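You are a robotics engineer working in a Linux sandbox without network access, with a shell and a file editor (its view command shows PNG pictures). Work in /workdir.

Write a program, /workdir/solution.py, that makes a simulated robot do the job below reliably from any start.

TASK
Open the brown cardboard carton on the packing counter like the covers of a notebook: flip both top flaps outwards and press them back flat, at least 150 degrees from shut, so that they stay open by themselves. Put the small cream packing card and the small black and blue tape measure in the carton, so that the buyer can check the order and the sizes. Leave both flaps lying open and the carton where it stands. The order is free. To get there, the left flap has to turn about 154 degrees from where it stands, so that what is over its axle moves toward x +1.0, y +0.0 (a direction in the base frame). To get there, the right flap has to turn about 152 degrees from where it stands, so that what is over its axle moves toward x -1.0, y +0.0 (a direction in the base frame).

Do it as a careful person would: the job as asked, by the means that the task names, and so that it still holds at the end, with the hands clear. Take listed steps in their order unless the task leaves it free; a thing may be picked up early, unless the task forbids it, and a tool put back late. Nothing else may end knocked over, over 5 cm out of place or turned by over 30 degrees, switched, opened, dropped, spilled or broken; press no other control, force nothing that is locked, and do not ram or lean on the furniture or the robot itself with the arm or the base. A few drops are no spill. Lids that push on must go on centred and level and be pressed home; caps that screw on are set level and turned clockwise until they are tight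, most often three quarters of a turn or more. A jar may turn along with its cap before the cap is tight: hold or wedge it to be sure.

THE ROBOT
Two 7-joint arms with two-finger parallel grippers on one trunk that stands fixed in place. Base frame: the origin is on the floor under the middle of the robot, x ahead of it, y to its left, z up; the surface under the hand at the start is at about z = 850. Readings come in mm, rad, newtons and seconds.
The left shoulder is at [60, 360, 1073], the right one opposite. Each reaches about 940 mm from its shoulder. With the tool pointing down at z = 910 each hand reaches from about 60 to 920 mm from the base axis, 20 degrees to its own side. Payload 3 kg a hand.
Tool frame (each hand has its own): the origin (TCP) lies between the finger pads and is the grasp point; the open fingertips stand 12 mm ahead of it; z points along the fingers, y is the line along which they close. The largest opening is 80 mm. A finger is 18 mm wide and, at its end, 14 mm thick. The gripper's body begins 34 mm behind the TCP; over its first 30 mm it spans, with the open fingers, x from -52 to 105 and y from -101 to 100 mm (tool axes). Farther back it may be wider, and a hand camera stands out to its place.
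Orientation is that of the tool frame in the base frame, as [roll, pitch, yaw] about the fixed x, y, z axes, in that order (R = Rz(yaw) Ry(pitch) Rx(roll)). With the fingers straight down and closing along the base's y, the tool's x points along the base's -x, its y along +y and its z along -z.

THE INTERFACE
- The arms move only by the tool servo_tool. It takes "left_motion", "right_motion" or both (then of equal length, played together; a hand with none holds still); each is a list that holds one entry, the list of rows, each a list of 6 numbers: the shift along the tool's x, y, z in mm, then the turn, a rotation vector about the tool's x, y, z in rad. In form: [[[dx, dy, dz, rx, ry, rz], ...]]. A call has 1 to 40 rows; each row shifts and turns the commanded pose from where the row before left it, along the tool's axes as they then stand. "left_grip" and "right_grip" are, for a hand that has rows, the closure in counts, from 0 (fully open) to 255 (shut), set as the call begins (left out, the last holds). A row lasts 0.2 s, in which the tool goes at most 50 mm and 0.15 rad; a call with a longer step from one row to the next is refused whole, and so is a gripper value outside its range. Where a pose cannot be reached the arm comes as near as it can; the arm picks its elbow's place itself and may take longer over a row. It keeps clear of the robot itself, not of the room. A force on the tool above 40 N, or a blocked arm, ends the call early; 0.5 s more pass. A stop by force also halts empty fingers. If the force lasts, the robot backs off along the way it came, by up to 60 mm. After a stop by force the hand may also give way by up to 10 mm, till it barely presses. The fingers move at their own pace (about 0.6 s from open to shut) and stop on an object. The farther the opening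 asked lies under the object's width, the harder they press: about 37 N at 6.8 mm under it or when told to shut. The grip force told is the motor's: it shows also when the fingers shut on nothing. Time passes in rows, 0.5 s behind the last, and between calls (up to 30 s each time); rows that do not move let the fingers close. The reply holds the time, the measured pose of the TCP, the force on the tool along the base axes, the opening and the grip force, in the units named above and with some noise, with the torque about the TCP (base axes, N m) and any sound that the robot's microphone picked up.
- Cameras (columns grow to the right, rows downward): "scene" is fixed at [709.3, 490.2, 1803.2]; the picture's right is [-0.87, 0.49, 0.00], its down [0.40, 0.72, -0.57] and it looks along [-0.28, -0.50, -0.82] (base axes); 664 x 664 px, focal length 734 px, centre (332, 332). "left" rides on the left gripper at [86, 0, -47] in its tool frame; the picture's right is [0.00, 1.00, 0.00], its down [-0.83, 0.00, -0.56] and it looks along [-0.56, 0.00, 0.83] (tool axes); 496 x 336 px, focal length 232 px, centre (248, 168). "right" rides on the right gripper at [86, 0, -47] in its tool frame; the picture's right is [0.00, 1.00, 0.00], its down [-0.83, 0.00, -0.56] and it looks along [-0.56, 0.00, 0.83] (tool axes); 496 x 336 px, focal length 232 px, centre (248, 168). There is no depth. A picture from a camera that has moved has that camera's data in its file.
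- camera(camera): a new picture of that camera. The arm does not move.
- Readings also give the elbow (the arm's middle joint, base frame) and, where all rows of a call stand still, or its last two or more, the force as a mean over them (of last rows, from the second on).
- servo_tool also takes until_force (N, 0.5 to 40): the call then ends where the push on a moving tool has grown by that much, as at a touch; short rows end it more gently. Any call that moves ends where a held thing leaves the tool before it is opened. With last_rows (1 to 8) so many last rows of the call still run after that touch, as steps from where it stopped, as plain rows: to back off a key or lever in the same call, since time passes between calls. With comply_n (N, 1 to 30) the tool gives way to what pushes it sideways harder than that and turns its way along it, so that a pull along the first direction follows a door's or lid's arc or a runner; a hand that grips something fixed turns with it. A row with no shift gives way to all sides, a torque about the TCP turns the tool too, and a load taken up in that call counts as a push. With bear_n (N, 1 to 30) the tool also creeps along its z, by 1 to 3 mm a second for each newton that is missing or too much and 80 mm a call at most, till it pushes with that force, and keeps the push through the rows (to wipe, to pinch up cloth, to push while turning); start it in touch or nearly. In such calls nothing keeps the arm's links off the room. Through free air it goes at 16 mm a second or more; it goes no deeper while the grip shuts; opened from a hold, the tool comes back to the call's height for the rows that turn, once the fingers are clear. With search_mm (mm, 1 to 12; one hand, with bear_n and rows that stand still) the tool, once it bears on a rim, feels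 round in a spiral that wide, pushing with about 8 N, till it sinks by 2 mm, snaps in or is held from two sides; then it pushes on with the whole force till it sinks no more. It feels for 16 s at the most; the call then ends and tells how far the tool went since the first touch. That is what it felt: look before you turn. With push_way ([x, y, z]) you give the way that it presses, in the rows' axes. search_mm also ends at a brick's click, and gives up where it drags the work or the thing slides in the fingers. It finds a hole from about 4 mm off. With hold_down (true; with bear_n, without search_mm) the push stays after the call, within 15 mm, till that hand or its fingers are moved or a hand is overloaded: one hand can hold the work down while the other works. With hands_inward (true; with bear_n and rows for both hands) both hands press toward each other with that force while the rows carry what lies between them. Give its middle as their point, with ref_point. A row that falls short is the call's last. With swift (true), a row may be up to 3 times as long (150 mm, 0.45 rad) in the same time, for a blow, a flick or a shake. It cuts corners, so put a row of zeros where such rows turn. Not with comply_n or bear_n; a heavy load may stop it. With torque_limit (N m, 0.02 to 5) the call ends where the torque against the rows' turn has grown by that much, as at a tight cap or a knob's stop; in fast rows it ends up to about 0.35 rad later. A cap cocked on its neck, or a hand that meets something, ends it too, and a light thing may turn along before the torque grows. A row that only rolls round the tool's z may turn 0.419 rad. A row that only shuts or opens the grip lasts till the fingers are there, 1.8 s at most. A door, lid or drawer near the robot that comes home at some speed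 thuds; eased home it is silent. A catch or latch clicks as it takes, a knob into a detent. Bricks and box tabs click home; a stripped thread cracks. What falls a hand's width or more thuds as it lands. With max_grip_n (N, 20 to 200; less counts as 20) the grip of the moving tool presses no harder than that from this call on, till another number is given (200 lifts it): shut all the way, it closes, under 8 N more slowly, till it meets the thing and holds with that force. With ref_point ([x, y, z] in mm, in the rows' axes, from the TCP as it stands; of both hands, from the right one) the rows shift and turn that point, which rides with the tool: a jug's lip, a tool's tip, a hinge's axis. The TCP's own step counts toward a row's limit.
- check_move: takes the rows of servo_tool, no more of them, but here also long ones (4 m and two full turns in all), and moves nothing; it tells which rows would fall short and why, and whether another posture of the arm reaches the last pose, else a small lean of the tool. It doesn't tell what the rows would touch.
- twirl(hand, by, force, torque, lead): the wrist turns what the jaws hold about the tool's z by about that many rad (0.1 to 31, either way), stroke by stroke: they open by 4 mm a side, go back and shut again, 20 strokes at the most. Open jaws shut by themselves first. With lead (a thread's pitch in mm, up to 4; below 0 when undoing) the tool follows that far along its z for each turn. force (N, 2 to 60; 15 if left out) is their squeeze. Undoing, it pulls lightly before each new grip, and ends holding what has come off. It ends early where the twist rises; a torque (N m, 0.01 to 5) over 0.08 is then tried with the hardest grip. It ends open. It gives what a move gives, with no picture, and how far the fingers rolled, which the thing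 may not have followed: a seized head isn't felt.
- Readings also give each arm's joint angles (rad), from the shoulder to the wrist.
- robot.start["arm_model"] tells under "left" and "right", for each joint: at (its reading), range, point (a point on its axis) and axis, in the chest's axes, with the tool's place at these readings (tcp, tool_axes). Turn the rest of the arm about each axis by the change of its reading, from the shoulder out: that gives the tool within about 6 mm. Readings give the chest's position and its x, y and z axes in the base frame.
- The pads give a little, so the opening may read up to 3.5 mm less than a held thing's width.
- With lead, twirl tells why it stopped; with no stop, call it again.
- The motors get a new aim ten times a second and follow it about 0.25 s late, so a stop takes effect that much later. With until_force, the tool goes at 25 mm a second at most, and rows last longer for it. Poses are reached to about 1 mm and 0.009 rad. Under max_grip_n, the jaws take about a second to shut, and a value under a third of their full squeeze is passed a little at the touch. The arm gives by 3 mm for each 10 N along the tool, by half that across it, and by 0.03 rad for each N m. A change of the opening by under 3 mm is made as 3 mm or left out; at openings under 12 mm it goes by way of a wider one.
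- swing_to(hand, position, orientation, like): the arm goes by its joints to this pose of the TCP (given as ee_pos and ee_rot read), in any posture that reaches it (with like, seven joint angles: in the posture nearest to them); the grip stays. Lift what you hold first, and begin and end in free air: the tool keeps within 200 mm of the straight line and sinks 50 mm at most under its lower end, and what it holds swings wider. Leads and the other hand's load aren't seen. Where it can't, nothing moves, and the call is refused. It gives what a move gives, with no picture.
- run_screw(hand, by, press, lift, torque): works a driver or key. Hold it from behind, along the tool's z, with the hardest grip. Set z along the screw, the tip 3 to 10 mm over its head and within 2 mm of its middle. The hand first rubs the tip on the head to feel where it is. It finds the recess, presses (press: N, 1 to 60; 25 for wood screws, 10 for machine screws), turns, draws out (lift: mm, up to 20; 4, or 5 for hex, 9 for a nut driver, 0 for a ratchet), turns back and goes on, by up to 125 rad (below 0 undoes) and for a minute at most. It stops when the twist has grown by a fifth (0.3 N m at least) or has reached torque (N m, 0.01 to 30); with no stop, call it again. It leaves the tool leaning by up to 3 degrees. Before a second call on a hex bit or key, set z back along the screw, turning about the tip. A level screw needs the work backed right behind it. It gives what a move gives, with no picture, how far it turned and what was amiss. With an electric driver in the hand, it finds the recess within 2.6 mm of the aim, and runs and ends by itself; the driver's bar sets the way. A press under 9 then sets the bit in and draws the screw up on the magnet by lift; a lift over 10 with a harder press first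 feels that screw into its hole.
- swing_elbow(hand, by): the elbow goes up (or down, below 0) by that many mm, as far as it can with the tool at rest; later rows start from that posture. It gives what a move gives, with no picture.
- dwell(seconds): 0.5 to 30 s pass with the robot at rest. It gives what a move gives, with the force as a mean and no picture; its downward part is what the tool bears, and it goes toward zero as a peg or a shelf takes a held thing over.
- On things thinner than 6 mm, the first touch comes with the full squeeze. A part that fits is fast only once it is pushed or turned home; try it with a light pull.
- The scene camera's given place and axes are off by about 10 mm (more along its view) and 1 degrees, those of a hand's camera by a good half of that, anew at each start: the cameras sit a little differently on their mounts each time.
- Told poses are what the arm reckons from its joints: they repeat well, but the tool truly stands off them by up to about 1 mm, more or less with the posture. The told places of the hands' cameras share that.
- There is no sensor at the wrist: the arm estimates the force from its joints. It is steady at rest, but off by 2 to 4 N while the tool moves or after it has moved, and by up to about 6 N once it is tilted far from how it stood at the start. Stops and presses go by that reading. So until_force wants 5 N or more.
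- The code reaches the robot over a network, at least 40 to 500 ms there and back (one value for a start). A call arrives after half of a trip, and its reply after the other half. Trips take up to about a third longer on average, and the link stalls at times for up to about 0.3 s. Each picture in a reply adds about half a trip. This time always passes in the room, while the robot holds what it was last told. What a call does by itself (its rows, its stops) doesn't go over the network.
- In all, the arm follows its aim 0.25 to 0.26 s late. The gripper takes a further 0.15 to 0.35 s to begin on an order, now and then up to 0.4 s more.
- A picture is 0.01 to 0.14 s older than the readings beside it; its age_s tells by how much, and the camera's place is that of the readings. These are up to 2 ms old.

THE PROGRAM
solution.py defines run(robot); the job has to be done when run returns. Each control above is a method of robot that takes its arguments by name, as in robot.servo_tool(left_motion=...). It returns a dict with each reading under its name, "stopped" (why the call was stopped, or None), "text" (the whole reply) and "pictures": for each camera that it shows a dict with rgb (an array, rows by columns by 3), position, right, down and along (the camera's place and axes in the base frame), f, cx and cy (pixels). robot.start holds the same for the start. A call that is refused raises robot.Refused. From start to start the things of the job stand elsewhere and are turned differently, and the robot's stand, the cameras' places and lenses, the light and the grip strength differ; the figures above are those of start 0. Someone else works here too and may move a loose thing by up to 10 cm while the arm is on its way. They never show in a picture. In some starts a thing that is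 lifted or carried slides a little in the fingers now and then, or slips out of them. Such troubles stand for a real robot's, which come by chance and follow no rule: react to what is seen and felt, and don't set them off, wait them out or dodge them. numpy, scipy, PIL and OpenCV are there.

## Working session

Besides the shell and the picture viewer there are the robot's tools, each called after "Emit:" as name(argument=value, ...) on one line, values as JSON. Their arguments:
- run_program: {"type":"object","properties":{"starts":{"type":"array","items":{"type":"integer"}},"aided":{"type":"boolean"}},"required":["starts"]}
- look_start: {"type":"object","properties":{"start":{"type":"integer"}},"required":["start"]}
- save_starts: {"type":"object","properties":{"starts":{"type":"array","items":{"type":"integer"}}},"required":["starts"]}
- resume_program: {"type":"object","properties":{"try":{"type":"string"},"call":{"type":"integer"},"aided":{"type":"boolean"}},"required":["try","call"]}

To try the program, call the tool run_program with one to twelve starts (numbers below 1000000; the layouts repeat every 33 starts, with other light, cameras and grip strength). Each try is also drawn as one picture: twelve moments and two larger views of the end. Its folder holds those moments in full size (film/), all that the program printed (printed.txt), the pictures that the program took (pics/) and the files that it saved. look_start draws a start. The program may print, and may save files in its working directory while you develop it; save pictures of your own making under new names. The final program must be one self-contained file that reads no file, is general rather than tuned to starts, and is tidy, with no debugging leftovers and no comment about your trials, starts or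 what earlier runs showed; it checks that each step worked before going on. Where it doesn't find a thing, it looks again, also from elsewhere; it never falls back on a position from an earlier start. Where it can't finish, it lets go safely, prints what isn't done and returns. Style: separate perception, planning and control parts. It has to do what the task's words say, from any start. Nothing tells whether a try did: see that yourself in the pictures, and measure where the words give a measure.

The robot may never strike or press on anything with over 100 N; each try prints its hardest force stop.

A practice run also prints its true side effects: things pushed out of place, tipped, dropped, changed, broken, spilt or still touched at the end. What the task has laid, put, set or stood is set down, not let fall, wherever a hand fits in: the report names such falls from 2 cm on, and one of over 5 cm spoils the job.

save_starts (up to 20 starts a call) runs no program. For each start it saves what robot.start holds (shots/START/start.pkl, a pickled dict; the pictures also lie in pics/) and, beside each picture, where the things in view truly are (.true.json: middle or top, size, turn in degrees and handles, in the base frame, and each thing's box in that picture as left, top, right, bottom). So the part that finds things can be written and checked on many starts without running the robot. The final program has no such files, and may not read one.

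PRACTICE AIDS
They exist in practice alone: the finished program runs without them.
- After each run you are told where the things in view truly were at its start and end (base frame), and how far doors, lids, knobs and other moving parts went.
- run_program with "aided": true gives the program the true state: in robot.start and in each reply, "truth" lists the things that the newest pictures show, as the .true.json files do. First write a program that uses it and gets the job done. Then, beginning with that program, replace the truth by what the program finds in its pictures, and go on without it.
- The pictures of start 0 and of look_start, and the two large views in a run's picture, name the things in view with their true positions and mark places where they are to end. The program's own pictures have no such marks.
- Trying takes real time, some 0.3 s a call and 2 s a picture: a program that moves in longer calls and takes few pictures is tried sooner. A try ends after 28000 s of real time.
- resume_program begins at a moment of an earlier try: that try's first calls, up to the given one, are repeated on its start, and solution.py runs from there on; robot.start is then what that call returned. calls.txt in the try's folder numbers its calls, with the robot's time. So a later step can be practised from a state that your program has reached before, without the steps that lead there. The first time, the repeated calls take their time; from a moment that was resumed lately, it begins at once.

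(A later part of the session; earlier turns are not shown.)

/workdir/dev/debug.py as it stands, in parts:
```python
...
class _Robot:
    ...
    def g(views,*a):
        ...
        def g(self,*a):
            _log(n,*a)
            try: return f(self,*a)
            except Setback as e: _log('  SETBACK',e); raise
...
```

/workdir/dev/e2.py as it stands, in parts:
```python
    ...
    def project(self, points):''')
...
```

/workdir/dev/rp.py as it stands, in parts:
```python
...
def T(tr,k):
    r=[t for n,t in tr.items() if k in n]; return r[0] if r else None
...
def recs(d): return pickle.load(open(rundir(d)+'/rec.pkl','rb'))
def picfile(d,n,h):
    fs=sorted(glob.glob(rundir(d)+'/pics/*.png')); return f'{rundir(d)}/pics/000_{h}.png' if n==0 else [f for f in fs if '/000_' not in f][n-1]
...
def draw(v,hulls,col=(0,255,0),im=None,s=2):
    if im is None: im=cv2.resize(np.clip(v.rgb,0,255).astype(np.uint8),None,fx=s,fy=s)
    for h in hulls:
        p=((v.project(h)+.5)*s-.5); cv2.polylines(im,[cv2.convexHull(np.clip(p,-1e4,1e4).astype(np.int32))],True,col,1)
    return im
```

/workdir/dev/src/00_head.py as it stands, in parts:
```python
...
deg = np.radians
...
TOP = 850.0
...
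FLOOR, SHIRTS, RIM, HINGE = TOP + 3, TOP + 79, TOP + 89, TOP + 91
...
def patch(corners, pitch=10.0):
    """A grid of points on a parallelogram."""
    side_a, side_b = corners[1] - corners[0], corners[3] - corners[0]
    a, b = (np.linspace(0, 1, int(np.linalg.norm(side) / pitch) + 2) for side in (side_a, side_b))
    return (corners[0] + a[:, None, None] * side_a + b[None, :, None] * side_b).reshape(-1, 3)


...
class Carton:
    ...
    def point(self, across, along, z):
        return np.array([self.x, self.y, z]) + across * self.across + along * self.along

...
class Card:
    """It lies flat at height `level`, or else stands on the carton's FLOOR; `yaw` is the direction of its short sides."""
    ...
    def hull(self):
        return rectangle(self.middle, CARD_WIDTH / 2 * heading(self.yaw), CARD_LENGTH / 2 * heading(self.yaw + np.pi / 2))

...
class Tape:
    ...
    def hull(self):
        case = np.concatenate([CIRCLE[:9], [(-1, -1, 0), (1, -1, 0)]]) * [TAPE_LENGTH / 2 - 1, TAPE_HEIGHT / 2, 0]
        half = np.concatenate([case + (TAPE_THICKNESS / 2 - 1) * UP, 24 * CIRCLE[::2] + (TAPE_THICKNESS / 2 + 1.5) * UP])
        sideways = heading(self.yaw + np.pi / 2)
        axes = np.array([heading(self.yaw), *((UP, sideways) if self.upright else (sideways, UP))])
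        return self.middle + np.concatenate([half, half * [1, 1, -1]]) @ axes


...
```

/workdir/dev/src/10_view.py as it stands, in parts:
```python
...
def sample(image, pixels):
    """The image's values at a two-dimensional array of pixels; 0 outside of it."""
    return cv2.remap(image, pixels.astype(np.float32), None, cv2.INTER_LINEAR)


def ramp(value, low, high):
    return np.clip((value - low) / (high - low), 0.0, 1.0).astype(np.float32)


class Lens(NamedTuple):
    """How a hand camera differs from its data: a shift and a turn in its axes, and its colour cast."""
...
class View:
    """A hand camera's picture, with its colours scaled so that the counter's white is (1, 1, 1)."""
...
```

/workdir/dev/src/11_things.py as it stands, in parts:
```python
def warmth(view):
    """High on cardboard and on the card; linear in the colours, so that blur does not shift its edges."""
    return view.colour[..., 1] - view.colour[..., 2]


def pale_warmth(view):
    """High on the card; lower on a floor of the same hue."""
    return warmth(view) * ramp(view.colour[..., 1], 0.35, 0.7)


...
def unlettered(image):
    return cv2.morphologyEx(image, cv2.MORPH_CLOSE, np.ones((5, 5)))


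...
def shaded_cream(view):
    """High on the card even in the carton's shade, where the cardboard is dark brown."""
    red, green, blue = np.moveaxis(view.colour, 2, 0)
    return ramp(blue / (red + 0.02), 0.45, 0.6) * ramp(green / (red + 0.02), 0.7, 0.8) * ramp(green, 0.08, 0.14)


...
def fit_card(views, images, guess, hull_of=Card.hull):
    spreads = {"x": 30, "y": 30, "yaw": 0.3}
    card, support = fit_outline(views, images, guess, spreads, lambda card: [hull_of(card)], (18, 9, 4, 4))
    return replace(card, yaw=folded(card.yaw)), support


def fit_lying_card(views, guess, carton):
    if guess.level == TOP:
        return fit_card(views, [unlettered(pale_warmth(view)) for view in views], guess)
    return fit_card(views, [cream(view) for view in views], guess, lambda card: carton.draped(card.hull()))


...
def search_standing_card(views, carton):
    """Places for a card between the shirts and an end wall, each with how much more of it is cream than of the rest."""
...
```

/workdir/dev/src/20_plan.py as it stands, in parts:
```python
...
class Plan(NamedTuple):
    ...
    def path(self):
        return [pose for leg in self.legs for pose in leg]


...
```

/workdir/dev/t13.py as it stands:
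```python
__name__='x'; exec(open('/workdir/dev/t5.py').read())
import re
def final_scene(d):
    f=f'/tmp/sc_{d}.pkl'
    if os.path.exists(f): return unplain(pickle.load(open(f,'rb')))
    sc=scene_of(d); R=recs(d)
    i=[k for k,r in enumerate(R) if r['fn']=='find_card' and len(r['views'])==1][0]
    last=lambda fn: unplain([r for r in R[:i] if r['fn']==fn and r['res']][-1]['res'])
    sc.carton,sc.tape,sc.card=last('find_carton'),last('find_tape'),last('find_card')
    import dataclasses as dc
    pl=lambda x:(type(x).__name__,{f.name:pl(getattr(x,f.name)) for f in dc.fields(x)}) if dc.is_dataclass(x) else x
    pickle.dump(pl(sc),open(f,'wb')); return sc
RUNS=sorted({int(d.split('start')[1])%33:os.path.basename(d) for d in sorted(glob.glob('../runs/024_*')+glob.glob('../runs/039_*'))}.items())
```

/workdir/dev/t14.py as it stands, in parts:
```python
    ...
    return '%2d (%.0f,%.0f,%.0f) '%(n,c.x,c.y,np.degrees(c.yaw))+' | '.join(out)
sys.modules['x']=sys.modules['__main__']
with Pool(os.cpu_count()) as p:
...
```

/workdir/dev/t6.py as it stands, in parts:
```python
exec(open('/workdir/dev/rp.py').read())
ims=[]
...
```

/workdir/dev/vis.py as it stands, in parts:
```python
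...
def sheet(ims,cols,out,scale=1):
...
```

```bash
cd /workdir/runs; cut -c1-200 046_start10/log.txt | sed -n 1,100p
```

```text
    [0] find_carton 12 [672.4 -33.6  -1.7  10.2  13.6] err [0.4 0.4 0.3] true 10.8 12.9 1.5s
    [1] find_bottle 12 [898.3 100.6] true ([900.0, 100.0, 956.0], 0) 0.6s
    [2] find_card 12 [ 509.8 -419.2  850.5] -0  err [-0.2  0.8  0.5 -0.1] 1.0s
    [3] find_tape 12 [470.3 299.7 883.5] 171 True err [-0.7 -0.3  0.5  1.2] 13.8s
shift_bottle
    plan left [ 840.4  118.6 1091.5] z [0.83, -0.26, -0.5] cost 3 room 34 open 80 11.7s
      #17  46.3 l 22 [ 841.2  119.4 1093.5] F [0.2, -0.3, -0.7] w 79.7 q [ 0.1  0.6  0.1  1.5 -1.1 -0.1 -2.2] ez 1285.0 
    [4] find_bottle 1 [900.7 100. ] true ([900.0, 100.0, 956.0], 0) 0.0s
    plan left [ 842.7  117.9 1091.5] z [0.83, -0.26, -0.5] cost 3 room 34 open 80 0.3s
      #20  48.4 l 1 [ 842.3  117.5 1091.3] F [0.2, 0.1, -0.6] w 79.7 q [ 0.1  0.6  0.2  1.5 -1.1 -0.  -2.2] ez 1283.9 
      #21  51.9 l 5 [ 900.2  101.1 1055.8] F [-0.4, 0.6, 0.0] w 79.7 q [ 0.   0.9  0.3  1.2 -1.   0.1 -2.4] ez 1212.0 
    [5] find_bottle 1 [898.8 100.5] true ([900.0, 100.0, 956.0], 0) 0.0s
      #23  54.2 l 3 [ 900.   100.7 1056. ] F [-0.8, 0.6, -0.1] w 30.6 q [ 0.   0.9  0.3  1.2 -1.   0.1 -2.4] ez 1211.9 
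      #24  58.3 l 17 [ 943.3  100.2 1062.7] F [1.0, 0.6, -3.1] w 30.6 q [ 0.   1.1  0.5  0.9 -0.9  0.2 -2.7] ez 1151.0 
      #25  60.5 l 7 [ 942.    99.9 1056.3] F [1.4, 1.4, -2.1] w 30.4 q [ 0.   1.1  0.5  0.9 -0.9  0.2 -2.7] ez 1150.8 stopped in row 7 (left hand): the force on the tool changed by as much as was aske
      #26  62.6 l 3 [ 942.9  100.  1056. ] F [1.0, 1.4, 0.2] w 79.9 q [ 0.   1.1  0.5  0.9 -0.9  0.2 -2.7] ez 1149.0 
      #27  64.4 l 5 [ 883.6  119.2 1092.3] F [0.3, 0.3, 1.4] w 79.9 q [-0.   0.8  0.4  1.3 -1.   0.1 -2.4] ez 1246.9 
    [6] find_bottle 1 [941.2  98.4] true ([941.0, 98.0, 956.0], 0) 0.0s
      #30  69.9 l 22 [ 531.4  263.9 1297.7] F [0.6, -0.7, 1.2] w 79.9 q [ 0.  -0.2  0.1  1.8  0.1  1.6 -0.8] ez 1399.1 
      #31  71.8 l 3 [ 531.6  263.7 1297.5] F [0.6, -0.9, 1.1] w 0.0 q [ 0.  -0.2  0.1  1.8  0.1  1.6 -0.8] ez 1399.1 
take_stock
    [7] find_carton 2 [672.3 -33.6  -1.8  10.5  13.9] err [0.3 0.4 0.2] true 10.8 12.9 0.1s
    [8] find_tape 2 [470.7 299.9 883.5] 171 True err [-0.3 -0.1  0.5  1. ] 0.4s
    [9] find_card 2 [ 510.5 -419.3  850.5] 0  err [0.5 0.7 0.5 0.2] 0.0s
    [10] find_bottle 2 [940.  98.] true ([941.0, 98.0, 956.0], 0) 0.1s
open_flap 1
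    plan right [ 655.9  -33.  1083.1] z [0.5, -0.02, -0.87] cost 55 room 40 open 0 1.4s
      #35  79.8 r 22 [ 655.4  -32.7 1083.6] F [-1.4, -0.5, 1.2] w 0.0 q [ 0.5  0.2  0.   1.9 -0.5  0.6 -2.2] ez 1366.0 
    [11] find_carton 1 [672.6 -33.8  -1.7  10.5  13.9] err [0.6 0.2 0.3] true 10.8 12.9 0.0s
    plan right [ 656.2  -33.3 1083.1] z [0.5, -0.01, -0.87] cost 55 room 40 open 0 0.3s
      #38  81.2 r 1 [ 656.3  -33.6 1082.3] F [-1.2, -1.1, 0.7] w 0.0 q [ 0.5  0.2  0.   1.9 -0.5  0.6 -2.2] ez 1366.0 
      #39  82.4 r 3 [657.3 -33.4 996.4] F [-1.6, -1.9, -0.5] w 0.0 q [ 0.5  0.3  0.1  1.9 -0.3  0.6 -2.3] ez 1341.9 
      #40  84.7 r 8 [657.2 -33.2 959.7] F [0.1, -2.4, -1.3] w 0.0 q [ 0.5  0.4  0.1  1.9 -0.4  0.6 -2.3] ez 1330.9 
      #41  86.1 r 4 [671.9 -33.4 962. ] F [-3.2, -0.1, 1.0] w 0.0 q [ 0.5  0.4  0.1  1.9 -0.4  0.6 -2.3] ez 1325.0 
      #42  90.8 r 20 [845.6 -39.3 984.1] F [-2.2, -3.3, 0.4] w 0.0 q [ 0.5  0.8 -0.1  1.3 -0.7  0.4 -2.1] ez 1231.1 
      #43  92.1 r 3 [851.3 -39.7 971.7] F [-1.8, -2.7, 0.2] w 0.0 q [ 0.5  0.8 -0.1  1.3 -0.7  0.3 -2.1] ez 1221.0 
      #44  93.3 r 3 [ 851.2  -38.3 1061.9] F [-2.3, -1.8, -0.5] w 0.0 q [ 0.4  0.7 -0.   1.3 -0.6  0.5 -2.3] ez 1252.0 
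      #46  98.5 r 22 [ 530.1 -332.4 1297.4] F [0.7, -1.8, 0.0] w 0.0 q [ 0.4 -0.3 -0.3  1.8 -0.   1.6 -0.8] ez 1399.0 
take_stock
    [12] find_carton 2 [676.7 -33.9  -1.8 166.6   2.4] err [-0.3  0.1  0.2] true 167.0 0.0 0.3s
    [13] find_tape 2 [470.8 299.9 883.5] 171 True err [-0.2 -0.1  0.5  0.9] 0.6s
    [14] find_card 2 [ 510.1 -419.6  850.5] 0  err [0.1 0.4 0.5 0. ] 0.1s
    [15] find_bottle 2 [949.4  97.3] true ([944.0, 99.0, 957.0], 2) 0.1s
put_tape
    plan left [470.8 299.9 971. ] z [-0.0, 0.0, -1.0] cost 401 room 40 open 54 1.8s
      #50 105.5 l 14 [469.4 299.3 971.2] F [0.7, 0.2, 0.8] w 53.8 q [-0.1 -0.3  0.2  2.6  0.1  0.8 -0.1] ez 1399.0 
    [16] find_tape 1 [470.9 299.5 883.5] 169 True err [-0.1 -0.5  0.5 -0.6] 0.2s
    plan left [470.9 299.5 971. ] z [-0.0, 0.0, -1.0] cost 402 room 40 open 54 1.6s
      #53 107.4 l 1 [471.3 299.9 971.5] F [0.1, 0.4, 0.6] w 53.8 q [-0.1 -0.2  0.2  2.6  0.1  0.8 -0.1] ez 1399.1 
      #54 111.0 l 6 [471.7 298.9 895.7] F [-0.5, 0.1, 1.1] w 53.8 q [-0.1 -0.1  0.2  2.7  0.   0.5 -0.1] ez 1392.9 
    [17] find_tape 1 [470.8 305.1 883.5] 1 True err [-0.2  5.1  0.5 10.8] 1.0s
      #56 113.4 l 3 [471.7 298.9 896. ] F [-0.5, 0.0, 1.2] w 31.9 q [-0.1 -0.1  0.2  2.7  0.   0.5 -0.1] ez 1392.9 
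      #57 115.2 l 6 [471.2 299.8 970.4] F [0.3, -0.2, -3.8] w 31.9 q [-0.1 -0.2  0.2  2.6  0.1  0.8 -0.1] ez 1399.0 
    plan left [ 735.9   68.3 1020. ] z [0.0, 0.0, -1.0] cost 390 room 40 open 54 0.5s
      #59 119.8 l 18 [ 735.7   68.4 1021.1] F [1.2, -0.9, -1.5] w 31.9 q [ 0.2  0.7  0.3  1.2 -0.2  1.3  0.5] ez 1271.0 
      #60 120.9 l 2 [736.3  68.7 994.3] F [0.4, -0.9, -1.3] w 31.9 q [ 0.2  0.7  0.3  1.3 -0.2  1.2  0.5] ez 1265.3 
      #61 124.4 l 13 [736.7  68.3 974.2] F [0.0, -0.4, -0.3] w 31.9 q [ 0.2  0.7  0.3  1.3 -0.2  1.2  0.5] ez 1260.1 stopped in row 13 (left hand): the force on the tool changed by as much as was aske
      #62 126.2 l 3 [736.8  68.2 973.3] F [0.1, -0.6, 0.8] w 53.8 q [ 0.2  0.7  0.3  1.3 -0.2  1.2  0.5] ez 1260.1 
      #63 127.9 l 5 [ 735.3   68.3 1045.1] F [-0.2, 0.4, 0.5] w 53.8 q [ 0.2  0.7  0.3  1.2 -0.2  1.3  0.5] ez 1273.9 
      #65 131.5 l 14 [ 531.4  264.1 1299.5] F [0.6, 0.0, 0.4] w 53.8 q [-0.1 -0.3  0.2  1.8  0.1  1.6 -0.8] ez 1398.9 
      #66 133.5 l 3 [ 531.6  264.  1299.3] F [0.5, 0.1, 0.4] w 0.0 q [-0.1 -0.3  0.2  1.8  0.1  1.6 -0.8] ez 1398.9 
take_stock
    [18] find_carton 2 [676.5 -34.   -1.8 166.6   2.5] err [-0.5 -0.   0.2] true 167.0 -0.0 0.2s
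    [19] find_tape 2 [735.9  70.3 962.5] 177 True err [ 0.9  2.3  1.5 -1.3] 0.1s
    [20] find_card 2 [ 510.4 -419.4  850.5] 1  err [0.4 0.6 0.5 0.5] 0.0s
    [21] find_bottle 2 [948.8  98.1] true ([944.0, 99.0, 957.0], 2) 0.1s
open_flap -1
    plan right [ 691.4 -139.6 1066. ] z [-0.5, 0.02, -0.87] cost 66 room 40 open 0 1.0s
      #70 139.0 r 14 [ 690.7 -140.2 1065.2] F [-0.1, -1.1, -0.1] w 0.0 q [0.2 1.  0.2 0.5 0.1 2.2 0.4] ez 1167.0 
    [22] find_carton 1 [677.1 -32.7  -1.7 166.6   2.5] err [0.1 1.3 0.3] true 167.0 -0.0 0.0s
      check row 1: the arm is stretched; short by 4.0 mm and 0.0 rad; another posture of the arm reach
      check row 1: the arm is stretched; short by 38.0 mm and 0.0 rad; another posture of the arm reac
      check row 2: the arm is stretched; short by 18.0 mm and 0.0 rad; another posture of the arm reac
      check row 2: the arm is stretched; short by 16.0 mm and 1.379 rad; another posture of the arm re
  SETBACK there is no room for the hand, or no arm reaches
      #77 144.1 r 14 [ 533.8 -330.1 1299.6] F [0.6, -0.1, 0.0] w 0.0 q [-0.1 -0.3  0.1  1.8  0.1  1.6 -0.9] ez 1398.8 
take_stock
    [23] find_carton 2 [676.8 -34.1  -1.7 166.7   2.3] err [-0.2 -0.1  0.3] true 167.0 -0.0 0.1s
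    [24] find_tape 2 [736.1  70.5 962.5] 177 True err [ 1.1  2.5  1.5 -1.3] 0.1s
    [25] find_card 2 [ 510.  -419.4  850.5] -0  err [-0.   0.6  0.5 -0.4] 0.1s
    [26] find_bottle 2 [947.9  97.2] true ([944.0, 99.0, 957.0], 2) 0.1s
open_flap -1
    plan right [ 691.8 -139.6 1066. ] z [-0.5, 0.02, -0.87] cost 66 room 40 open 0 0.8s
      #81 148.8 r 14 [ 690.1 -140.4 1066.1] F [0.4, -0.6, 0.6] w 0.0 q [0.2 1.  0.2 0.5 0.  2.1 0.4] ez 1171.0 
    [27] find_carton 1 [677.1 -32.6  -1.7 166.7   2.3] err [0.1 1.4 0.3] true 167.0 -0.0 0.0s
      check row 1: the arm is stretched; short by 5.0 mm and 0.0 rad; another posture of the arm reach
      check row 1: the arm is stretched; short by 38.0 mm and 0.0 rad; another posture of the arm reac
      check row 2: the arm is stretched; short by 19.0 mm and 0.0 rad; another posture of the arm reac
      check row 2: the arm is stretched; short by 19.0 mm and 1.571 rad; another posture of the arm re
  SETBACK there is no room for the hand, or no arm reaches
      #88 154.3 r 14 [ 534.9 -330.5 1299.6] F [0.0, -1.1, 1.2] w 0.0 q [-0.1 -0.3  0.1  1.8  0.1  1.6 -0.9] ez 1399.0 
take_stock
    [28] find_carton 2 [676.6 -34.1  -1.7 166.6   2.4] err [-0.4 -0.1  0.3] true 167.0 -0.0 0.2s
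    [29] find_tape 2 [736.2  70.3 962.5] 177 True err [ 1.2  2.3  1.5 -0.7] 0.1s
    [30] find_card 2 [ 510.4 -419.4  850.5] 0  err [0.4 0.6 0.5 0.1] 0.0s
    [31] find_bottle 2 [947.1  97.9] true ([944.0, 99.0, 957.0], 2) 0.0s
open_flap -1
    plan right [ 691.6 -139.6 1066. ] z [-0.5, 0.02, -0.87] cost 66 room 40 open 0 0.7s
      #92 159.1 r 14 [ 690.3 -140.9 1064.9] F [0.5, -0.1, -0.1] w 0.0 q [0.2 1.  0.2 0.5 0.  2.1 0.4] ez 1173.9 
    [32] find_carton 1 [677.  -32.6  -1.6 166.6   2.4] err [-0.   1.4  0.4] true 167.0 -0.0 0.0s
```

```bash
cd /workdir/runs; awk '/^put_card/{f=1} f' 046_start13/log.txt | sed 's/ q \[.*ez [0-9.]*//' | cut -c1-170
```

```text
put_card
    plan right [ 263.8 -498.2  939.4] z [0.57, 0.72, -0.4] cost 68 room 6 open 80 4.8s
    plan right [ 432.9 -370.1  969.4] z [-0.5, -0.0, -0.87] cost 0 room 20 open 80 1.2s
      #86 186.5 r 14 [ 433.  -370.4  969.6] F [2.4, -0.2, 0.7] w 79.5 
    [27] find_card 1 [ 410.1 -369.6  850.5] 0  err [0.1 0.4 0.5 0. ] 0.0s
    plan right [ 432.3 -369.6  969.4] z [-0.5, -0.0, -0.87] cost 0 room 21 open 80 1.2s
      #89 189.0 r 1 [ 432.8 -369.5  969.7] F [2.5, -0.4, 1.1] w 79.5 
      #90 190.7 r 4 [ 431.4 -369.5  883.7] F [3.0, -3.2, 2.3] w 79.5 
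      #91 192.3 r 3 [ 432.7 -369.3  869.7] F [2.8, -3.5, 1.1] w 79.5 
    [28] find_card 1 [ 410.6 -370.   850.5] -0  err [ 0.6 -0.   0.5 -0.1] 0.0s
      #93 195.1 r 6 [ 432.7 -369.2  865.4] F [0.2, -2.7, 7.9] w 79.5 
      #94 199.6 r 17 [ 324.9 -442.   865.5] F [4.4, -0.5, 4.1] w 79.5 
      #95 201.6 r 5 [ 324.5 -442.9  968.7] F [2.9, -0.5, 0.9] w 79.5 
    [29] find_card 1 [ 317.1 -432.2  850.5] -3  err [0.1 0.8 0.5 0.5] 0.1s
    plan right [ 339.3 -433.6  969.4] z [-0.5, 0.03, -0.87] cost 0 room 28 open 80 0.8s
      #98 203.7 r 1 [ 340.3 -432.9  969.1] F [3.5, -2.0, 3.5] w 79.5 
    [30] find_card 1 [ 317.2 -432.3  850.5] -4  err [0.2 0.7 0.5 0.4] 0.0s
    plan right [ 339.4 -433.7  969.4] z [-0.5, 0.03, -0.87] cost 0 room 28 open 80 0.6s
      #101 205.8 r 1 [ 339.2 -434.4  968.9] F [2.8, -2.5, 2.0] w 79.5 
      #102 207.6 r 4 [ 340.  -433.6  884.1] F [3.0, -1.9, 3.1] w 79.5 
      #103 209.1 r 3 [ 338.9 -433.7  869.5] F [2.1, -2.1, 1.1] w 79.5 
    [31] find_card 1 [ 317.1 -432.5  850.5] -4  err [0.1 0.5 0.5 0.3] 0.0s
      #105 211.8 r 6 [ 338.9 -433.6  865.8] F [1.7, -3.7, 5.1] w 79.5 
      #106 213.3 r 3 [ 326.4 -442.1  865.4] F [4.7, 1.4, 7.7] w 79.5 
      #107 215.2 r 5 [ 323.7 -442.2  968.1] F [4.0, -2.7, -1.3] w 79.5 
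    [32] find_card 1 [ 307.8 -440.2  850.5] -2  err [-0.2 -0.2  0.5  0.1] 0.0s
    plan right [ 330.  -440.9  969.4] z [-0.5, 0.02, -0.87] cost 0 room 32 open 80 0.6s
      #110 217.4 r 1 [ 330.3 -441.5  969.2] F [1.3, -1.4, -0.2] w 79.5 
    [33] find_card 1 [ 308.2 -439.9  850.5] -2  err [0.2 0.1 0.5 0.3] 0.1s
    plan right [ 330.3 -440.6  969.4] z [-0.5, 0.01, -0.87] cost 0 room 32 open 80 0.6s
      #113 219.8 r 1 [ 330.2 -440.4  969. ] F [1.1, -1.2, 0.1] w 79.5 
      #114 221.5 r 4 [ 329.5 -440.5  884.6] F [1.9, -2.8, 1.8] w 79.5 
      #115 223.2 r 4 [ 331.5 -440.2  869.4] F [1.5, -2.2, 3.8] w 79.5 
    [34] find_card 1 [ 308.1 -440.2  850.5] -2  err [ 0.1 -0.2  0.5 -0.2] 0.0s
      #117 225.9 r 6 [ 331.5 -440.3  866.5] F [3.2, -3.1, 1.7] w 79.5 
      #118 227.0 r 1 [ 324.7 -442.5  865.7] F [4.9, -0.9, 3.3] w 79.5 
      #119 229.0 r 5 [ 324.4 -442.5  969.1] F [2.4, -1.3, 1.9] w 79.5 
    [35] find_card 1 None 0.2s
  SETBACK the card did not come to the edge
      #121 232.3 r 7 [ 334.7 -442.3 1046.8] F [1.9, -2.9, 1.2] w 79.5 
      #123 236.5 r 14 [ 494.  -277.9 1293.6] F [1.0, -0.8, 2.1] w 79.5 
      #124 238.6 r 3 [ 494.2 -277.7 1293.7] F [1.1, -1.2, 1.5] w 0.0 
take_stock
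    [36] find_carton 2 [577.3  17.8  13.5 167.6 165.5] err [-0.7 -0.2  0.5] true 168.8 165.2 0.2s
    [37] find_tape 2 [498.6 107.7 962.5] 12 True err [-0.4  0.7  0.5 -1.1] 0.1s
    [38] find_card 2 [ 305.9 -440.2  850.5] -3  err [ 0.9  1.8  0.5 -1.6] 0.2s
    [39] find_bottle 2 [825.6 152.4] true ([826.0, 153.0, 956.0], 0) 0.1s
put_card
    plan right [ 263.8 -694.2  939.4] z [0.71, 0.5, -0.5] cost 101 room 23 open 80 5.2s
    plan right [ 328.1 -441.2  969.4] z [-0.5, 0.02, -0.87] cost 0 room 22 open 80 0.5s
      #129 248.1 r 14 [ 327.7 -440.1  968.5] F [2.2, -1.2, 0.3] w 80.0 
    [40] find_card 1 [ 305.3 -441.7  850.5] -1  err [ 0.3  0.3  0.5 -0.5] 0.0s
    plan right [ 327.5 -442.3  969.4] z [-0.5, 0.01, -0.87] cost 0 room 22 open 80 0.8s
      #132 250.2 r 1 [ 328.5 -442.3  969.7] F [2.9, -0.6, 2.2] w 80.0 
      #133 251.9 r 4 [ 326.8 -442.6  884.5] F [0.8, -1.1, 0.8] w 80.0 
      #134 253.7 r 4 [ 327.1 -442.2  868.9] F [4.2, -1.8, 1.1] w 80.0 
    [41] find_card 1 [ 305.3 -441.4  850.5] -1  err [ 0.3  0.6  0.5 -0.3] 0.0s
      #136 256.5 r 6 [ 327.  -442.   865.5] F [0.4, -1.2, 8.5] w 80.0 
      #137 262.7 r 26 [ 327.4 -639.3  865.3] F [2.6, 0.3, 5.2] w 80.0 
      #138 264.7 r 5 [ 324.6 -637.4  967.9] F [2.3, -1.1, -0.1] w 80.0 
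    [42] find_card 1 [ 305.4 -595.6  850.5] -2  err [-0.6  0.4  0.5  0.1] 0.1s
    plan right [ 327.6 -596.4  969.4] z [-0.5, 0.02, -0.87] cost 0 room 23 open 80 0.7s
      #141 267.9 r 6 [ 328.1 -597.   970. ] F [2.5, -1.8, 0.3] w 80.0 
    [43] find_card 1 None 0.1s
  SETBACK the card is not where it was
      #143 271.1 r 7 [ 337.6 -596.8 1047.4] F [3.0, -1.3, -0.7] w 80.0 
      #145 275.2 r 14 [ 494.2 -278.9 1294.4] F [2.1, -1.0, 0.1] w 80.0 
      #146 277.6 r 3 [ 494.  -279.4 1294.4] F [1.7, -1.3, 0.9] w 0.0 
take_stock
    [44] find_carton 2 [577.3  17.8  13.5 167.8 165.5] err [-0.7 -0.2  0.5] true 168.8 165.2 0.1s
    [45] find_tape 2 [498.5 107.9 962.5] 11 True err [-0.5  0.9  0.5 -1.6] 0.1s
    [46] find_card 2 None 0.2s
    [47] find_bottle 2 [825.3 152.3] true ([826.0, 153.0, 956.0], 0) 0.1s
      #149 282.3 r 10 [ 392.2 -540.1 1200.1] F [2.8, 0.5, 1.1] w 0.0 
    [48] find_card 9 [ 306.4 -595.8  850.5] -3  err [ 0.4  0.2  0.5 -1. ] 0.2s
put_card
    plan right [ 263.8 -687.8  939.4] z [0.71, 0.5, -0.5] cost 55 room 21 open 80 3.8s
    plan right [ 328.6 -597.   969.4] z [-0.5, 0.03, -0.87] cost 0 room 23 open 80 0.6s
      #165 306.3 r 18 [ 328.8 -598.5  969.9] F [1.7, -1.0, 0.1] w 79.8 
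    [49] find_card 1 [ 306.  -595.9  850.5] -2  err [0.  0.1 0.5 0.2] 0.0s
    plan right [ 328.2 -596.6  969.4] z [-0.5, 0.02, -0.87] cost 0 room 23 open 80 0.7s
      #168 308.5 r 1 [ 328.4 -596.7  970.2] F [4.1, -0.5, 0.8] w 79.8 
      #169 310.2 r 4 [ 328.1 -596.6  883.9] F [2.9, -1.1, 1.7] w 79.8 
      #170 311.7 r 3 [ 328.2 -596.4  868.6] F [2.8, -2.3, 3.0] w 79.8 
    [50] find_card 1 None 0.5s
      #172 314.6 r 6 [ 329.1 -596.5  865.6] F [0.6, -0.7, 6.3] w 79.6 
      #173 316.6 r 5 [ 325.1 -631.7  865.8] F [3.1, 1.9, 5.1] w 79.6 
      #174 318.6 r 5 [ 325.3 -631.5  967.9] F [2.2, -2.2, 1.0] w 79.8 
    [51] find_card 1 None 0.2s
  SETBACK the card did not come to the edge
      #176 321.6 r 7 [ 335.2 -631.8 1045.7] F [1.0, -0.7, -1.0] w 79.8 
      #178 325.9 r 14 [ 494.8 -278.6 1294.7] F [1.6, -1.1, 0.3] w 79.8 
      #179 328.2 r 3 [ 494.6 -278.7 1294.7] F [1.5, -1.0, 0.5] w 0.0 
take_stock
    [52] find_carton 2 [577.4  17.9  13.5 167.6 165.3] err [-0.6 -0.1  0.5] true 168.8 165.2 0.1s
    [53] find_tape 2 [498.6 107.8 962.5] 11 True err [-0.4  0.8  0.5 -2.1] 0.1s
    [54] find_card 2 None 0.2s
    [55] find_bottle 2 [824.3 152.8] true ([826.0, 153.0, 956.0], 0) 0.0s
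      #182 333.2 r 11 [ 390.8 -687.1 1198.4] F [4.1, -0.7, 0.8] w 0.0 
    [56] find_card 9 [ 303.2 -623.6  850.5] -2  err [ 0.2  0.4  0.5 -1.4] 0.6s
put_card
    plan right [ 263.8 -697.6  939.4] z [0.71, 0.5, -0.5] cost 43 room 23 open 80 5.9s
    plan right [ 325.4 -624.5  969.4] z [-0.5, 0.02, -0.87] cost 0 room 26 open 80 0.5s
      #198 360.8 r 18 [ 326.  -625.9  970.2] F [3.0, -0.7, 1.8] w 79.5 
    [57] find_card 1 None 0.1s
  SETBACK the card is not where it was
      #200 364.3 r 6 [ 336.4 -626.2 1046.8] F [1.1, -2.5, 0.3] w 79.5 
      #202 368.4 r 14 [ 494.8 -277.7 1293.3] F [0.7, -1.7, 0.1] w 79.5 
      #203 370.8 r 3 [ 494.7 -278.2 1293.3] F [0.1, -2.1, 0.8] w 0.0 
take_stock
    [58] find_carton 2 [577.4  17.9  13.5 167.6 165.5] err [-0.6 -0.1  0.5] true 168.8 165.2 0.1s
    [59] find_tape 2 [498.5 108.  962.5] 11 True err [-0.5  1.   0.5 -1.7] 0.1s
    [60] find_card 2 None 0.2s
    [61] find_bottle 2 [824.3 152.8] true ([826.0, 153.0, 956.0], 0) 0.0s
      #206 376.5 r 11 [ 489.6 -622.5 1191.2] F [6.1, -0.4, 0.6] w 0.0 
    [62] find_card 9 [488.4 166.3 853.5] 103  err [185.4 790.3   3.5 -75.5] 0.9s
END {'all': 219, 'servo_tool': 109, 'camera': 77, 'check_move': 33} 449s
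```

View /workdir/runs/046_start13/film.png

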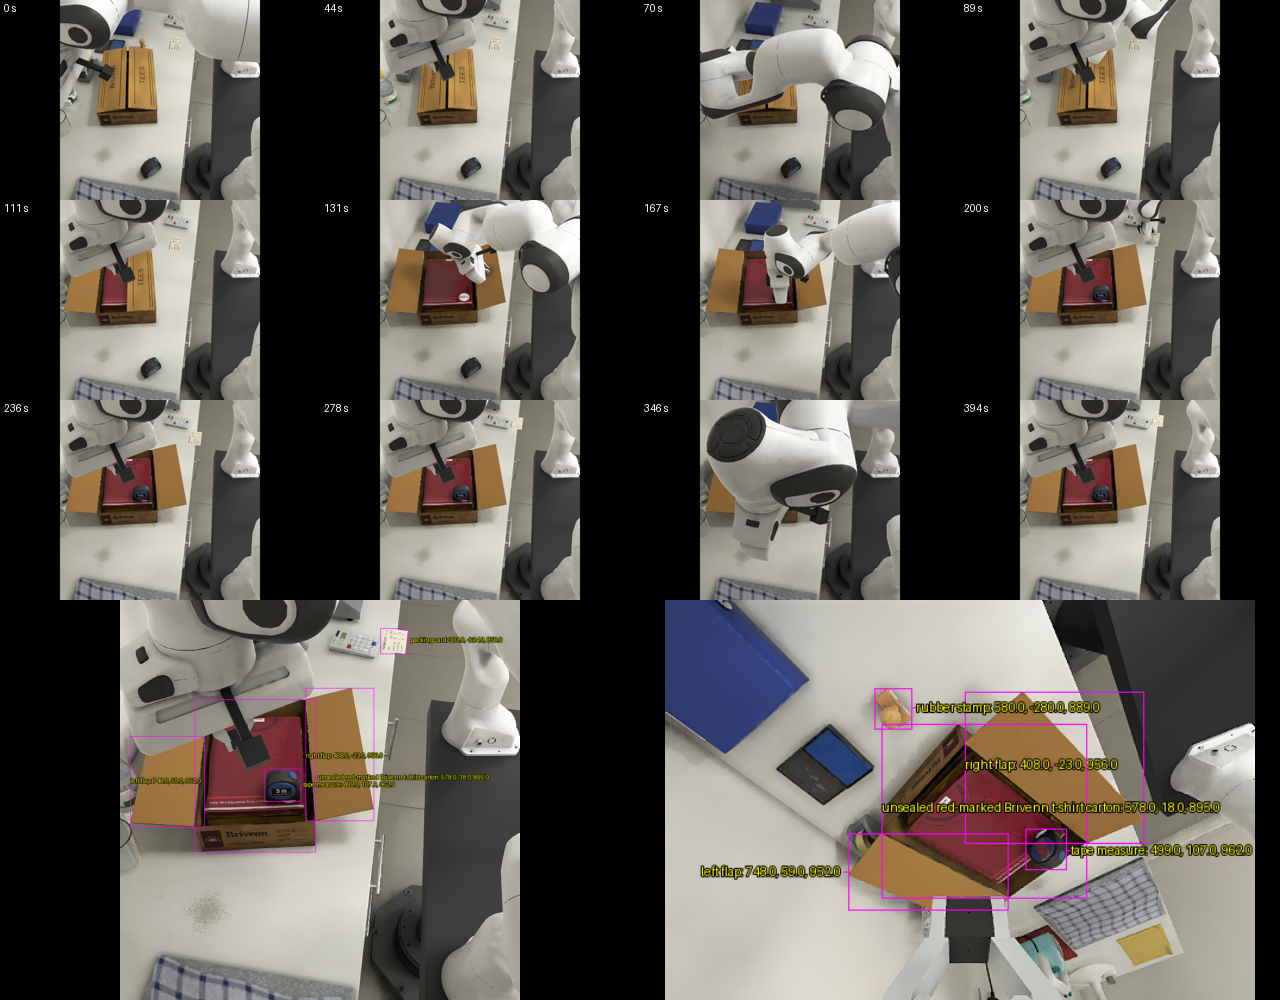

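```bash
cd /workdir/dev; cat > t28.py <<'E'
exec(open('/workdir/dev/t13.py').read())
d='046_start13'; ims=[]
for i in (32,35,43,50,57):
    vs,a,r=get(d,i); sc,last=a; k=T(r['truth'],'packing card'); v=vs[0]
    true=Card(*k['centre'][:2],deg(k['yaw']+90),TOP); c,s=fit_lying_card(vs,last,sc.carton); print(i,k['centre'],last.middle,c.middle,s,v.white,r['views'][0][4])
    ims+=[draw(v,[c.hull()],s=1),np.clip(128+unlettered(pale_warmth(v))*800,0,255).astype(np.uint8)]
vs,a,r=get(d,62); sc=a[0]
for v in vs:
    c,s=max(search_standing_card([v],sc.carton),key=lambda x:x[1]); print(round(s,2),v.position)
    if s>.5:
        pts=np.array([[sc.carton.point(p,al,z) for p in np.arange(-108,109,12)] for al,z in np.linspace((160,FLOOR+28),(174,FLOOR+58),5)]).reshape(-1,3)
        ims+=[draw(v,[pts],s=1),(shaded_cream(v)*255).astype(np.uint8)]
vis.sheet(ims,4,'/tmp/a.png',0.95)
E
python3 t28.py
```

```text
32 [308.0, -440.0, 850.0] [ 303.  -442.2  850.5] [ 307.8 -440.2  850.5] 0.9215686274509803 214.40987 [1.  1.  0.9]
35 [305.0, -442.0, 850.0] [ 303.  -442.2  850.5] [ 305.3 -441.6  850.5] 0.4716981132075472 225.79916 [1.  1.  0.9]
43 [306.0, -596.0, 850.0] [ 305.4 -595.6  850.5] [ 305.6 -595.8  850.5] 0.49056603773584906 216.36386 [1.  1.  0.9]
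50 [306.0, -596.0, 850.0] [ 306.  -595.9  850.5] [ 305.5 -595.7  850.5] 0.42028985507246375 214.49928 [1.  1.  0.9]
57 [303.0, -624.0, 850.0] [ 303.2 -623.6  850.5] [ 302.3 -623.8  850.5] 0.3584905660377358 220.36237 [1.  1.  0.9]
0.0 [ 481.5 -627.1 1301.9]
0.0 [ 521.8  126.1 1323.8]
0.0 [ 525.8 -420.2 1334.5]
0.0 [ 534.7  390.7 1327.8]
0.55 [ 530.6 -134.4 1336.4]
0.0 [ 372.4  344.5 1323. ]
0.54 [ 372.3 -159.3 1333.6]
0.0 [ 440.5  393.  1337.8]
0.28 [ 444.8 -361.7 1346.8]
```

View /tmp/a.png

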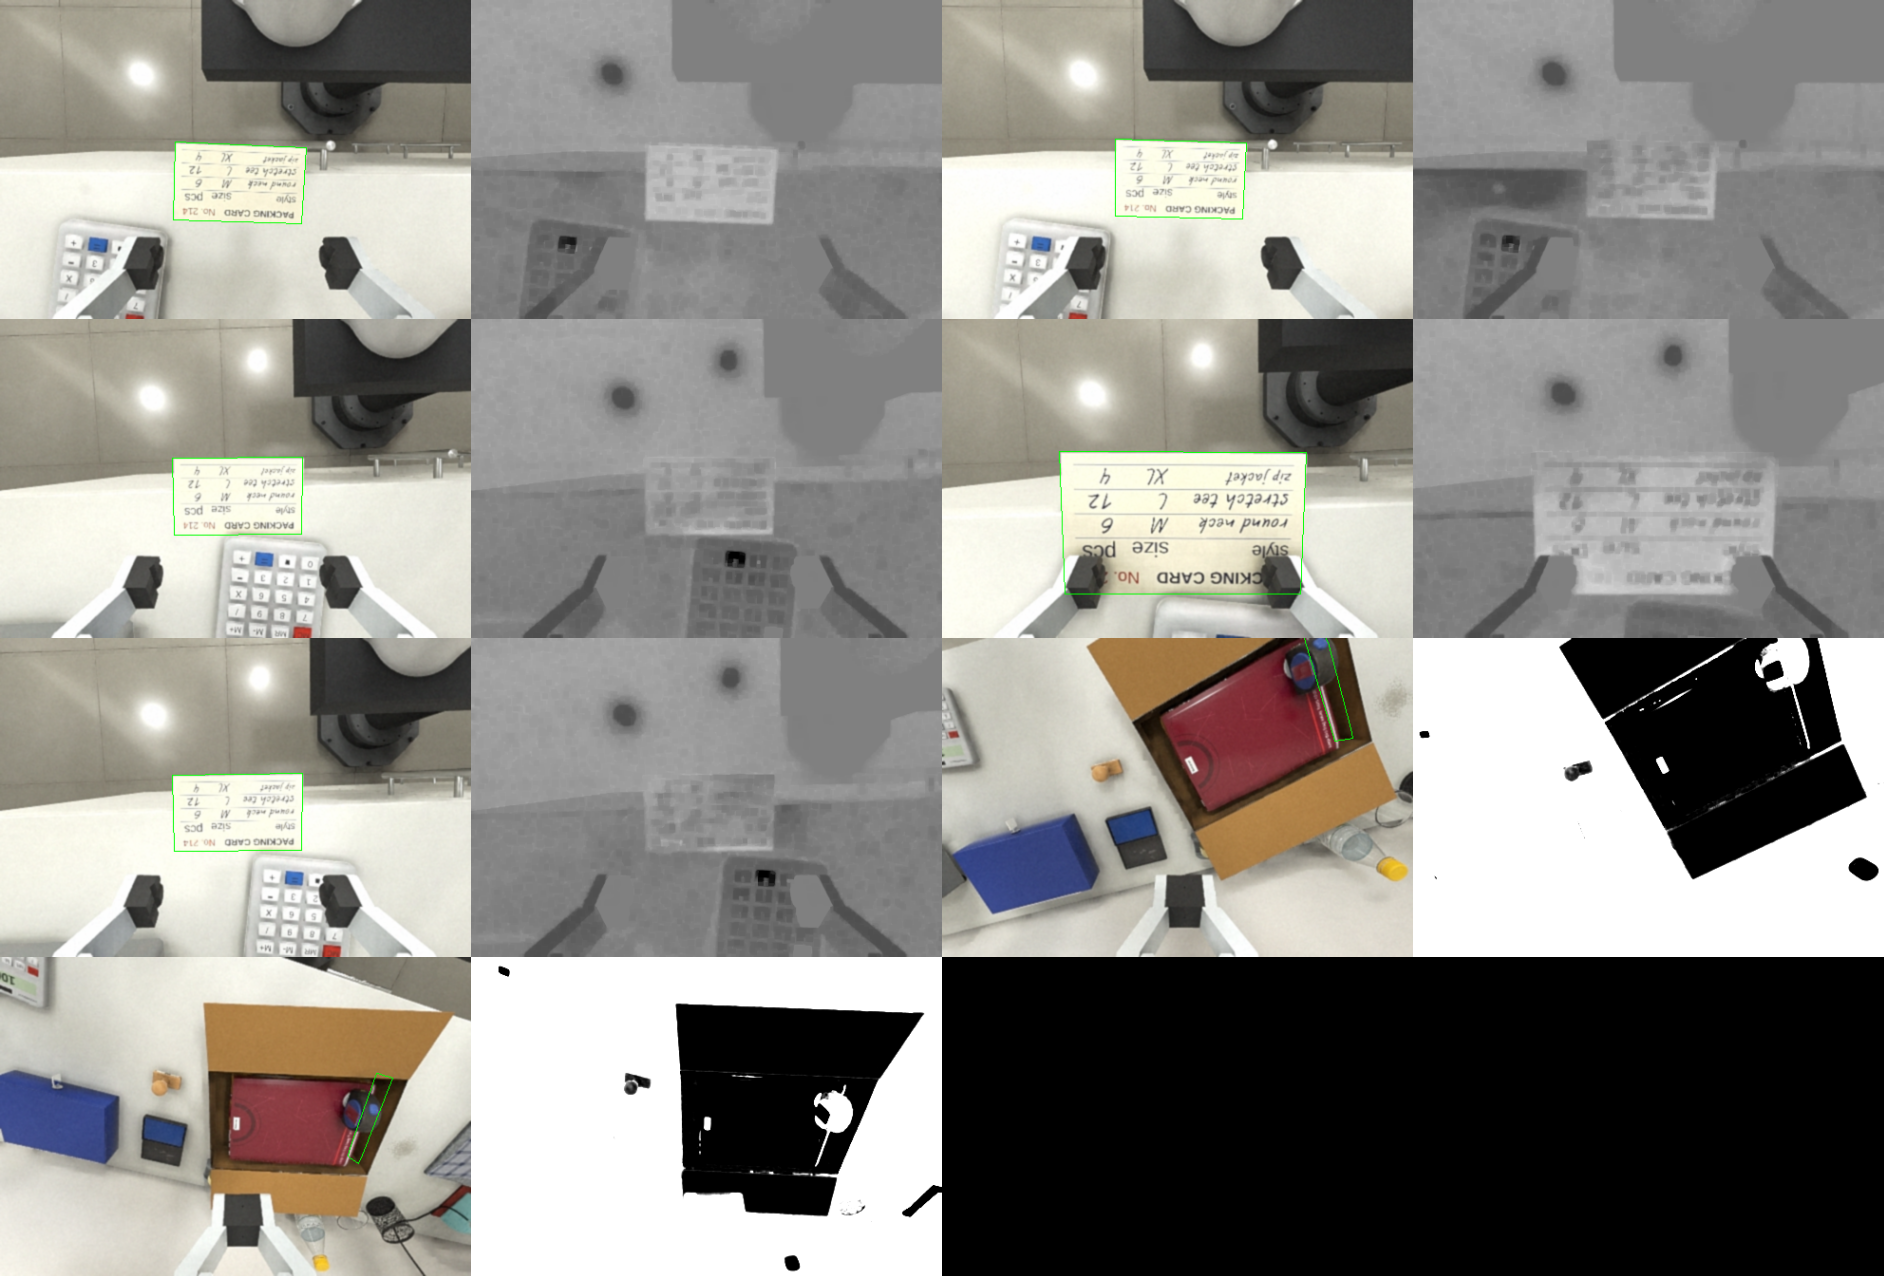

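```bash
cd /workdir/dev; cat > t29.py <<'E'
# dataset of card looks with truth
exec(open('/workdir/dev/t13.py').read())
ds=sorted({os.path.basename(d) for p in('024','039','04[2356]') for d in glob.glob(f'../runs/{p}_*')})
S=[]
for d in ds:
    try: R=recs(d)
    except Exception: continue
    for i,r in enumerate(R):
        if r['fn']!='find_card' or len(r['views'])>2 or len(r['args'])<2 or not r['args'][1]: continue
        last=r['args'][1][1]; k=T(r['truth'],'packing card')
        if last['level']!=TOP or not k: continue
        flat=k['centre'][2]<852; dist=np.hypot(k['centre'][0]-last['x'],k['centre'][1]-last['y'])
        kind='pos' if flat and dist<22 else 'neg' if (k['centre'][2]>880 or dist>60) else None
        if kind: S.append((d,i,kind,[(picfile(d,f,h),h,o,m,t) for f,h,o,m,t in r['views']],last,k))
pickle.dump(S,open('/tmp/cards.pkl','wb')); print(len(S),Counter((s[2],len(s[3])) for s in S))
E
python3 t29.py
cat > t30.py <<'E'
exec(open('/workdir/dev/rp.py').read())
S=pickle.load(open('/tmp/cards.pkl','rb'))
def load(s,gain):
    vs=[]
    for f,h,o,m,t in s[3]:
        p=vis.load(f); p['rgb']=np.clip(p['rgb']*gain,0,255); vs.append(View(p,h,o,Lens(m,t)))
    return vs
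def old(v,g): return unlettered(pale_warmth(v))
def level(v,im,pts): 
    px=v.project(pts[None]); ok=sample(v.clear,px)>0.99
    return np.median(sample(im,px)[ok]) if ok.any() else None
def new1(v,g):
    green=unlettered(v.colour[...,1]); own=level(v,green,patch(g.hull())) or 1.0
    w=warmth(v); base=np.median(w[(green>0.85)&(v.clear>0)]) if ((green>0.85)&(v.clear>0)).any() else 0
    return 1.6*unlettered((w-base)*ramp(v.colour[...,1]/own,0.5,0.85))
def new2(v,g):
    green=unlettered(v.colour[...,1]); own=level(v,green,patch(g.hull())) or 1.0
    return 1.6*unlettered(warmth(v)*ramp(v.colour[...,1]/own,0.5,0.85))
def clipped(v): return ramp(v.rgb[...,1],245,253)
def new3(v,g):
    green=unlettered(v.colour[...,1]); own=level(v,green,patch(g.hull())) or 1.0
    w=np.maximum(warmth(v),0)+clipped(v)*np.clip((v.rgb[...,1]-v.rgb[...,2]-8)/255,0,0.06)
    return 1.6*unlettered(w*ramp(v.colour[...,1]/own,0.5,0.85))
def run(fn,gain,show=False):
    pos,neg,err=[],[],[]
    for s in S:
        if len(s[3])>1 and s[2]=='pos': continue
        vs=load(s,gain); g=Card(**s[4]); c,sup=fit_card(vs,[fn(v,g) for v in vs],g); e=np.hypot(*(c.middle-s[5]['centre'])[:2])
        if s[2]=='pos':
            pos.append(sup); err.append(e)
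            if show and (sup<.6 or e>3): print('   ',s[0],s[1],'%.2f %.1f'%(sup,e))
        elif e>5:
            neg.append(sup)
            if show and sup>.4: print('   neg',s[0],s[1],'%.2f %.1f'%(sup,e))
    pos,neg,err=map(np.array,(pos,neg,err))
    with np.printoptions(precision=2): print(fn.__name__,gain,'pos<.6',(pos<.6).sum(),'<.5',(pos<.5).sum(),'of',len(pos),np.percentile(pos,[0,2,10,50]),'err',np.percentile(err,[50,95,100]),'neg',np.sort(neg)[-4:],flush=True)
if __name__=='__main__':
    for n in sys.argv[2:]: run(globals()[n],float(sys.argv[1]),len(sys.argv)==3)
E
(python3 t30.py 1 old new1 new2 new3 > /tmp/o0 2>&1 & python3 t30.py 1.08 old new1 new2 new3 > /tmp/o1 2>&1; wait); cat /tmp/o0 /tmp/o1
```

```text
597 Counter({('pos', 1): 339, ('pos', 2): 171, ('neg', 1): 53, ('neg', 2): 34})
old 1.0 pos<.6 13 <.5 7 of 339 [0.36 0.5  0.68 0.98] err [0.71 1.79 2.87] neg [0.55 0.58 0.58 0.58]
new1 1.0 pos<.6 0 <.5 0 of 339 [0.61 0.68 0.9  1.  ] err [0.7  1.81 2.87] neg [0.53 0.53 0.55 0.58]
new2 1.0 pos<.6 0 <.5 0 of 339 [0.61 0.83 1.   1.  ] err [0.71 1.81 2.87] neg [0.53 0.55 0.55 0.58]
new3 1.0 pos<.6 0 <.5 0 of 339 [0.73 0.89 1.   1.  ] err [0.7  1.83 2.95] neg [0.53 0.55 0.55 0.58]
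old 1.08 pos<.6 62 <.5 43 of 339 [0.05 0.16 0.45 0.93] err [ 0.8   2.79 16.84] neg [0.58 0.58 0.58 0.58]
new1 1.08 pos<.6 32 <.5 22 of 339 [0.25 0.32 0.63 1.  ] err [ 0.8   2.69 10.5 ] neg [0.53 0.53 0.55 0.58]
new2 1.08 pos<.6 32 <.5 24 of 339 [0.16 0.3  0.64 1.  ] err [ 0.79  2.85 22.33] neg [0.53 0.55 0.55 0.58]
new3 1.08 pos<.6 24 <.5 19 of 339 [0.06 0.21 0.7  1.  ] err [ 0.79  2.12 10.62] neg [0.53 0.55 0.55 0.58]
```

```bash
cd /workdir/dev; cat > t31.py <<'E'
__name__='x'; exec(open('/workdir/dev/t30.py').read())
st={}
for s in S:
    if s[2]=='pos' and len(s[3])==1:
        v=load(s,1)[0]; px=v.project(patch(Card(**s[4]).hull())[None]); ok=sample(v.clear,px)>.99
        if ok.sum()>30: st.setdefault(int(s[0].split('start')[1]),[]).append((np.percentile(sample(v.rgb,px)[ok],75,axis=0).min(),s))
print(sorted((round(float(max(x[0] for x in v))),k) for k,v in st.items()))
worst=sorted((max(v,key=lambda x:x[0]) for v in st.values()),key=lambda x:-x[0])[:6]; ims=[]
for _,s in worst:
    v=load(s,1)[0]; g=Card(**s[4]); ims+=[draw(v,[],s=1),np.clip(128+new3(v,g)*500,0,255).astype(np.uint8)]
vis.sheet(ims,4,'/tmp/a.png',0.9)
E
python3 t31.py
```

```text
[(181, 4), (185, 2), (192, 6), (196, 1), (199, 25), (200, 3), (203, 14), (205, 5), (206, 27), (206, 28), (209, 11), (214, 0), (215, 20), (219, 10), (221, 8), (221, 22), (225, 15), (225, 24), (228, 12), (228, 26), (230, 16), (233, 9), (238, 7), (238, 13), (238, 23), (240, 18), (241, 21)]
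```

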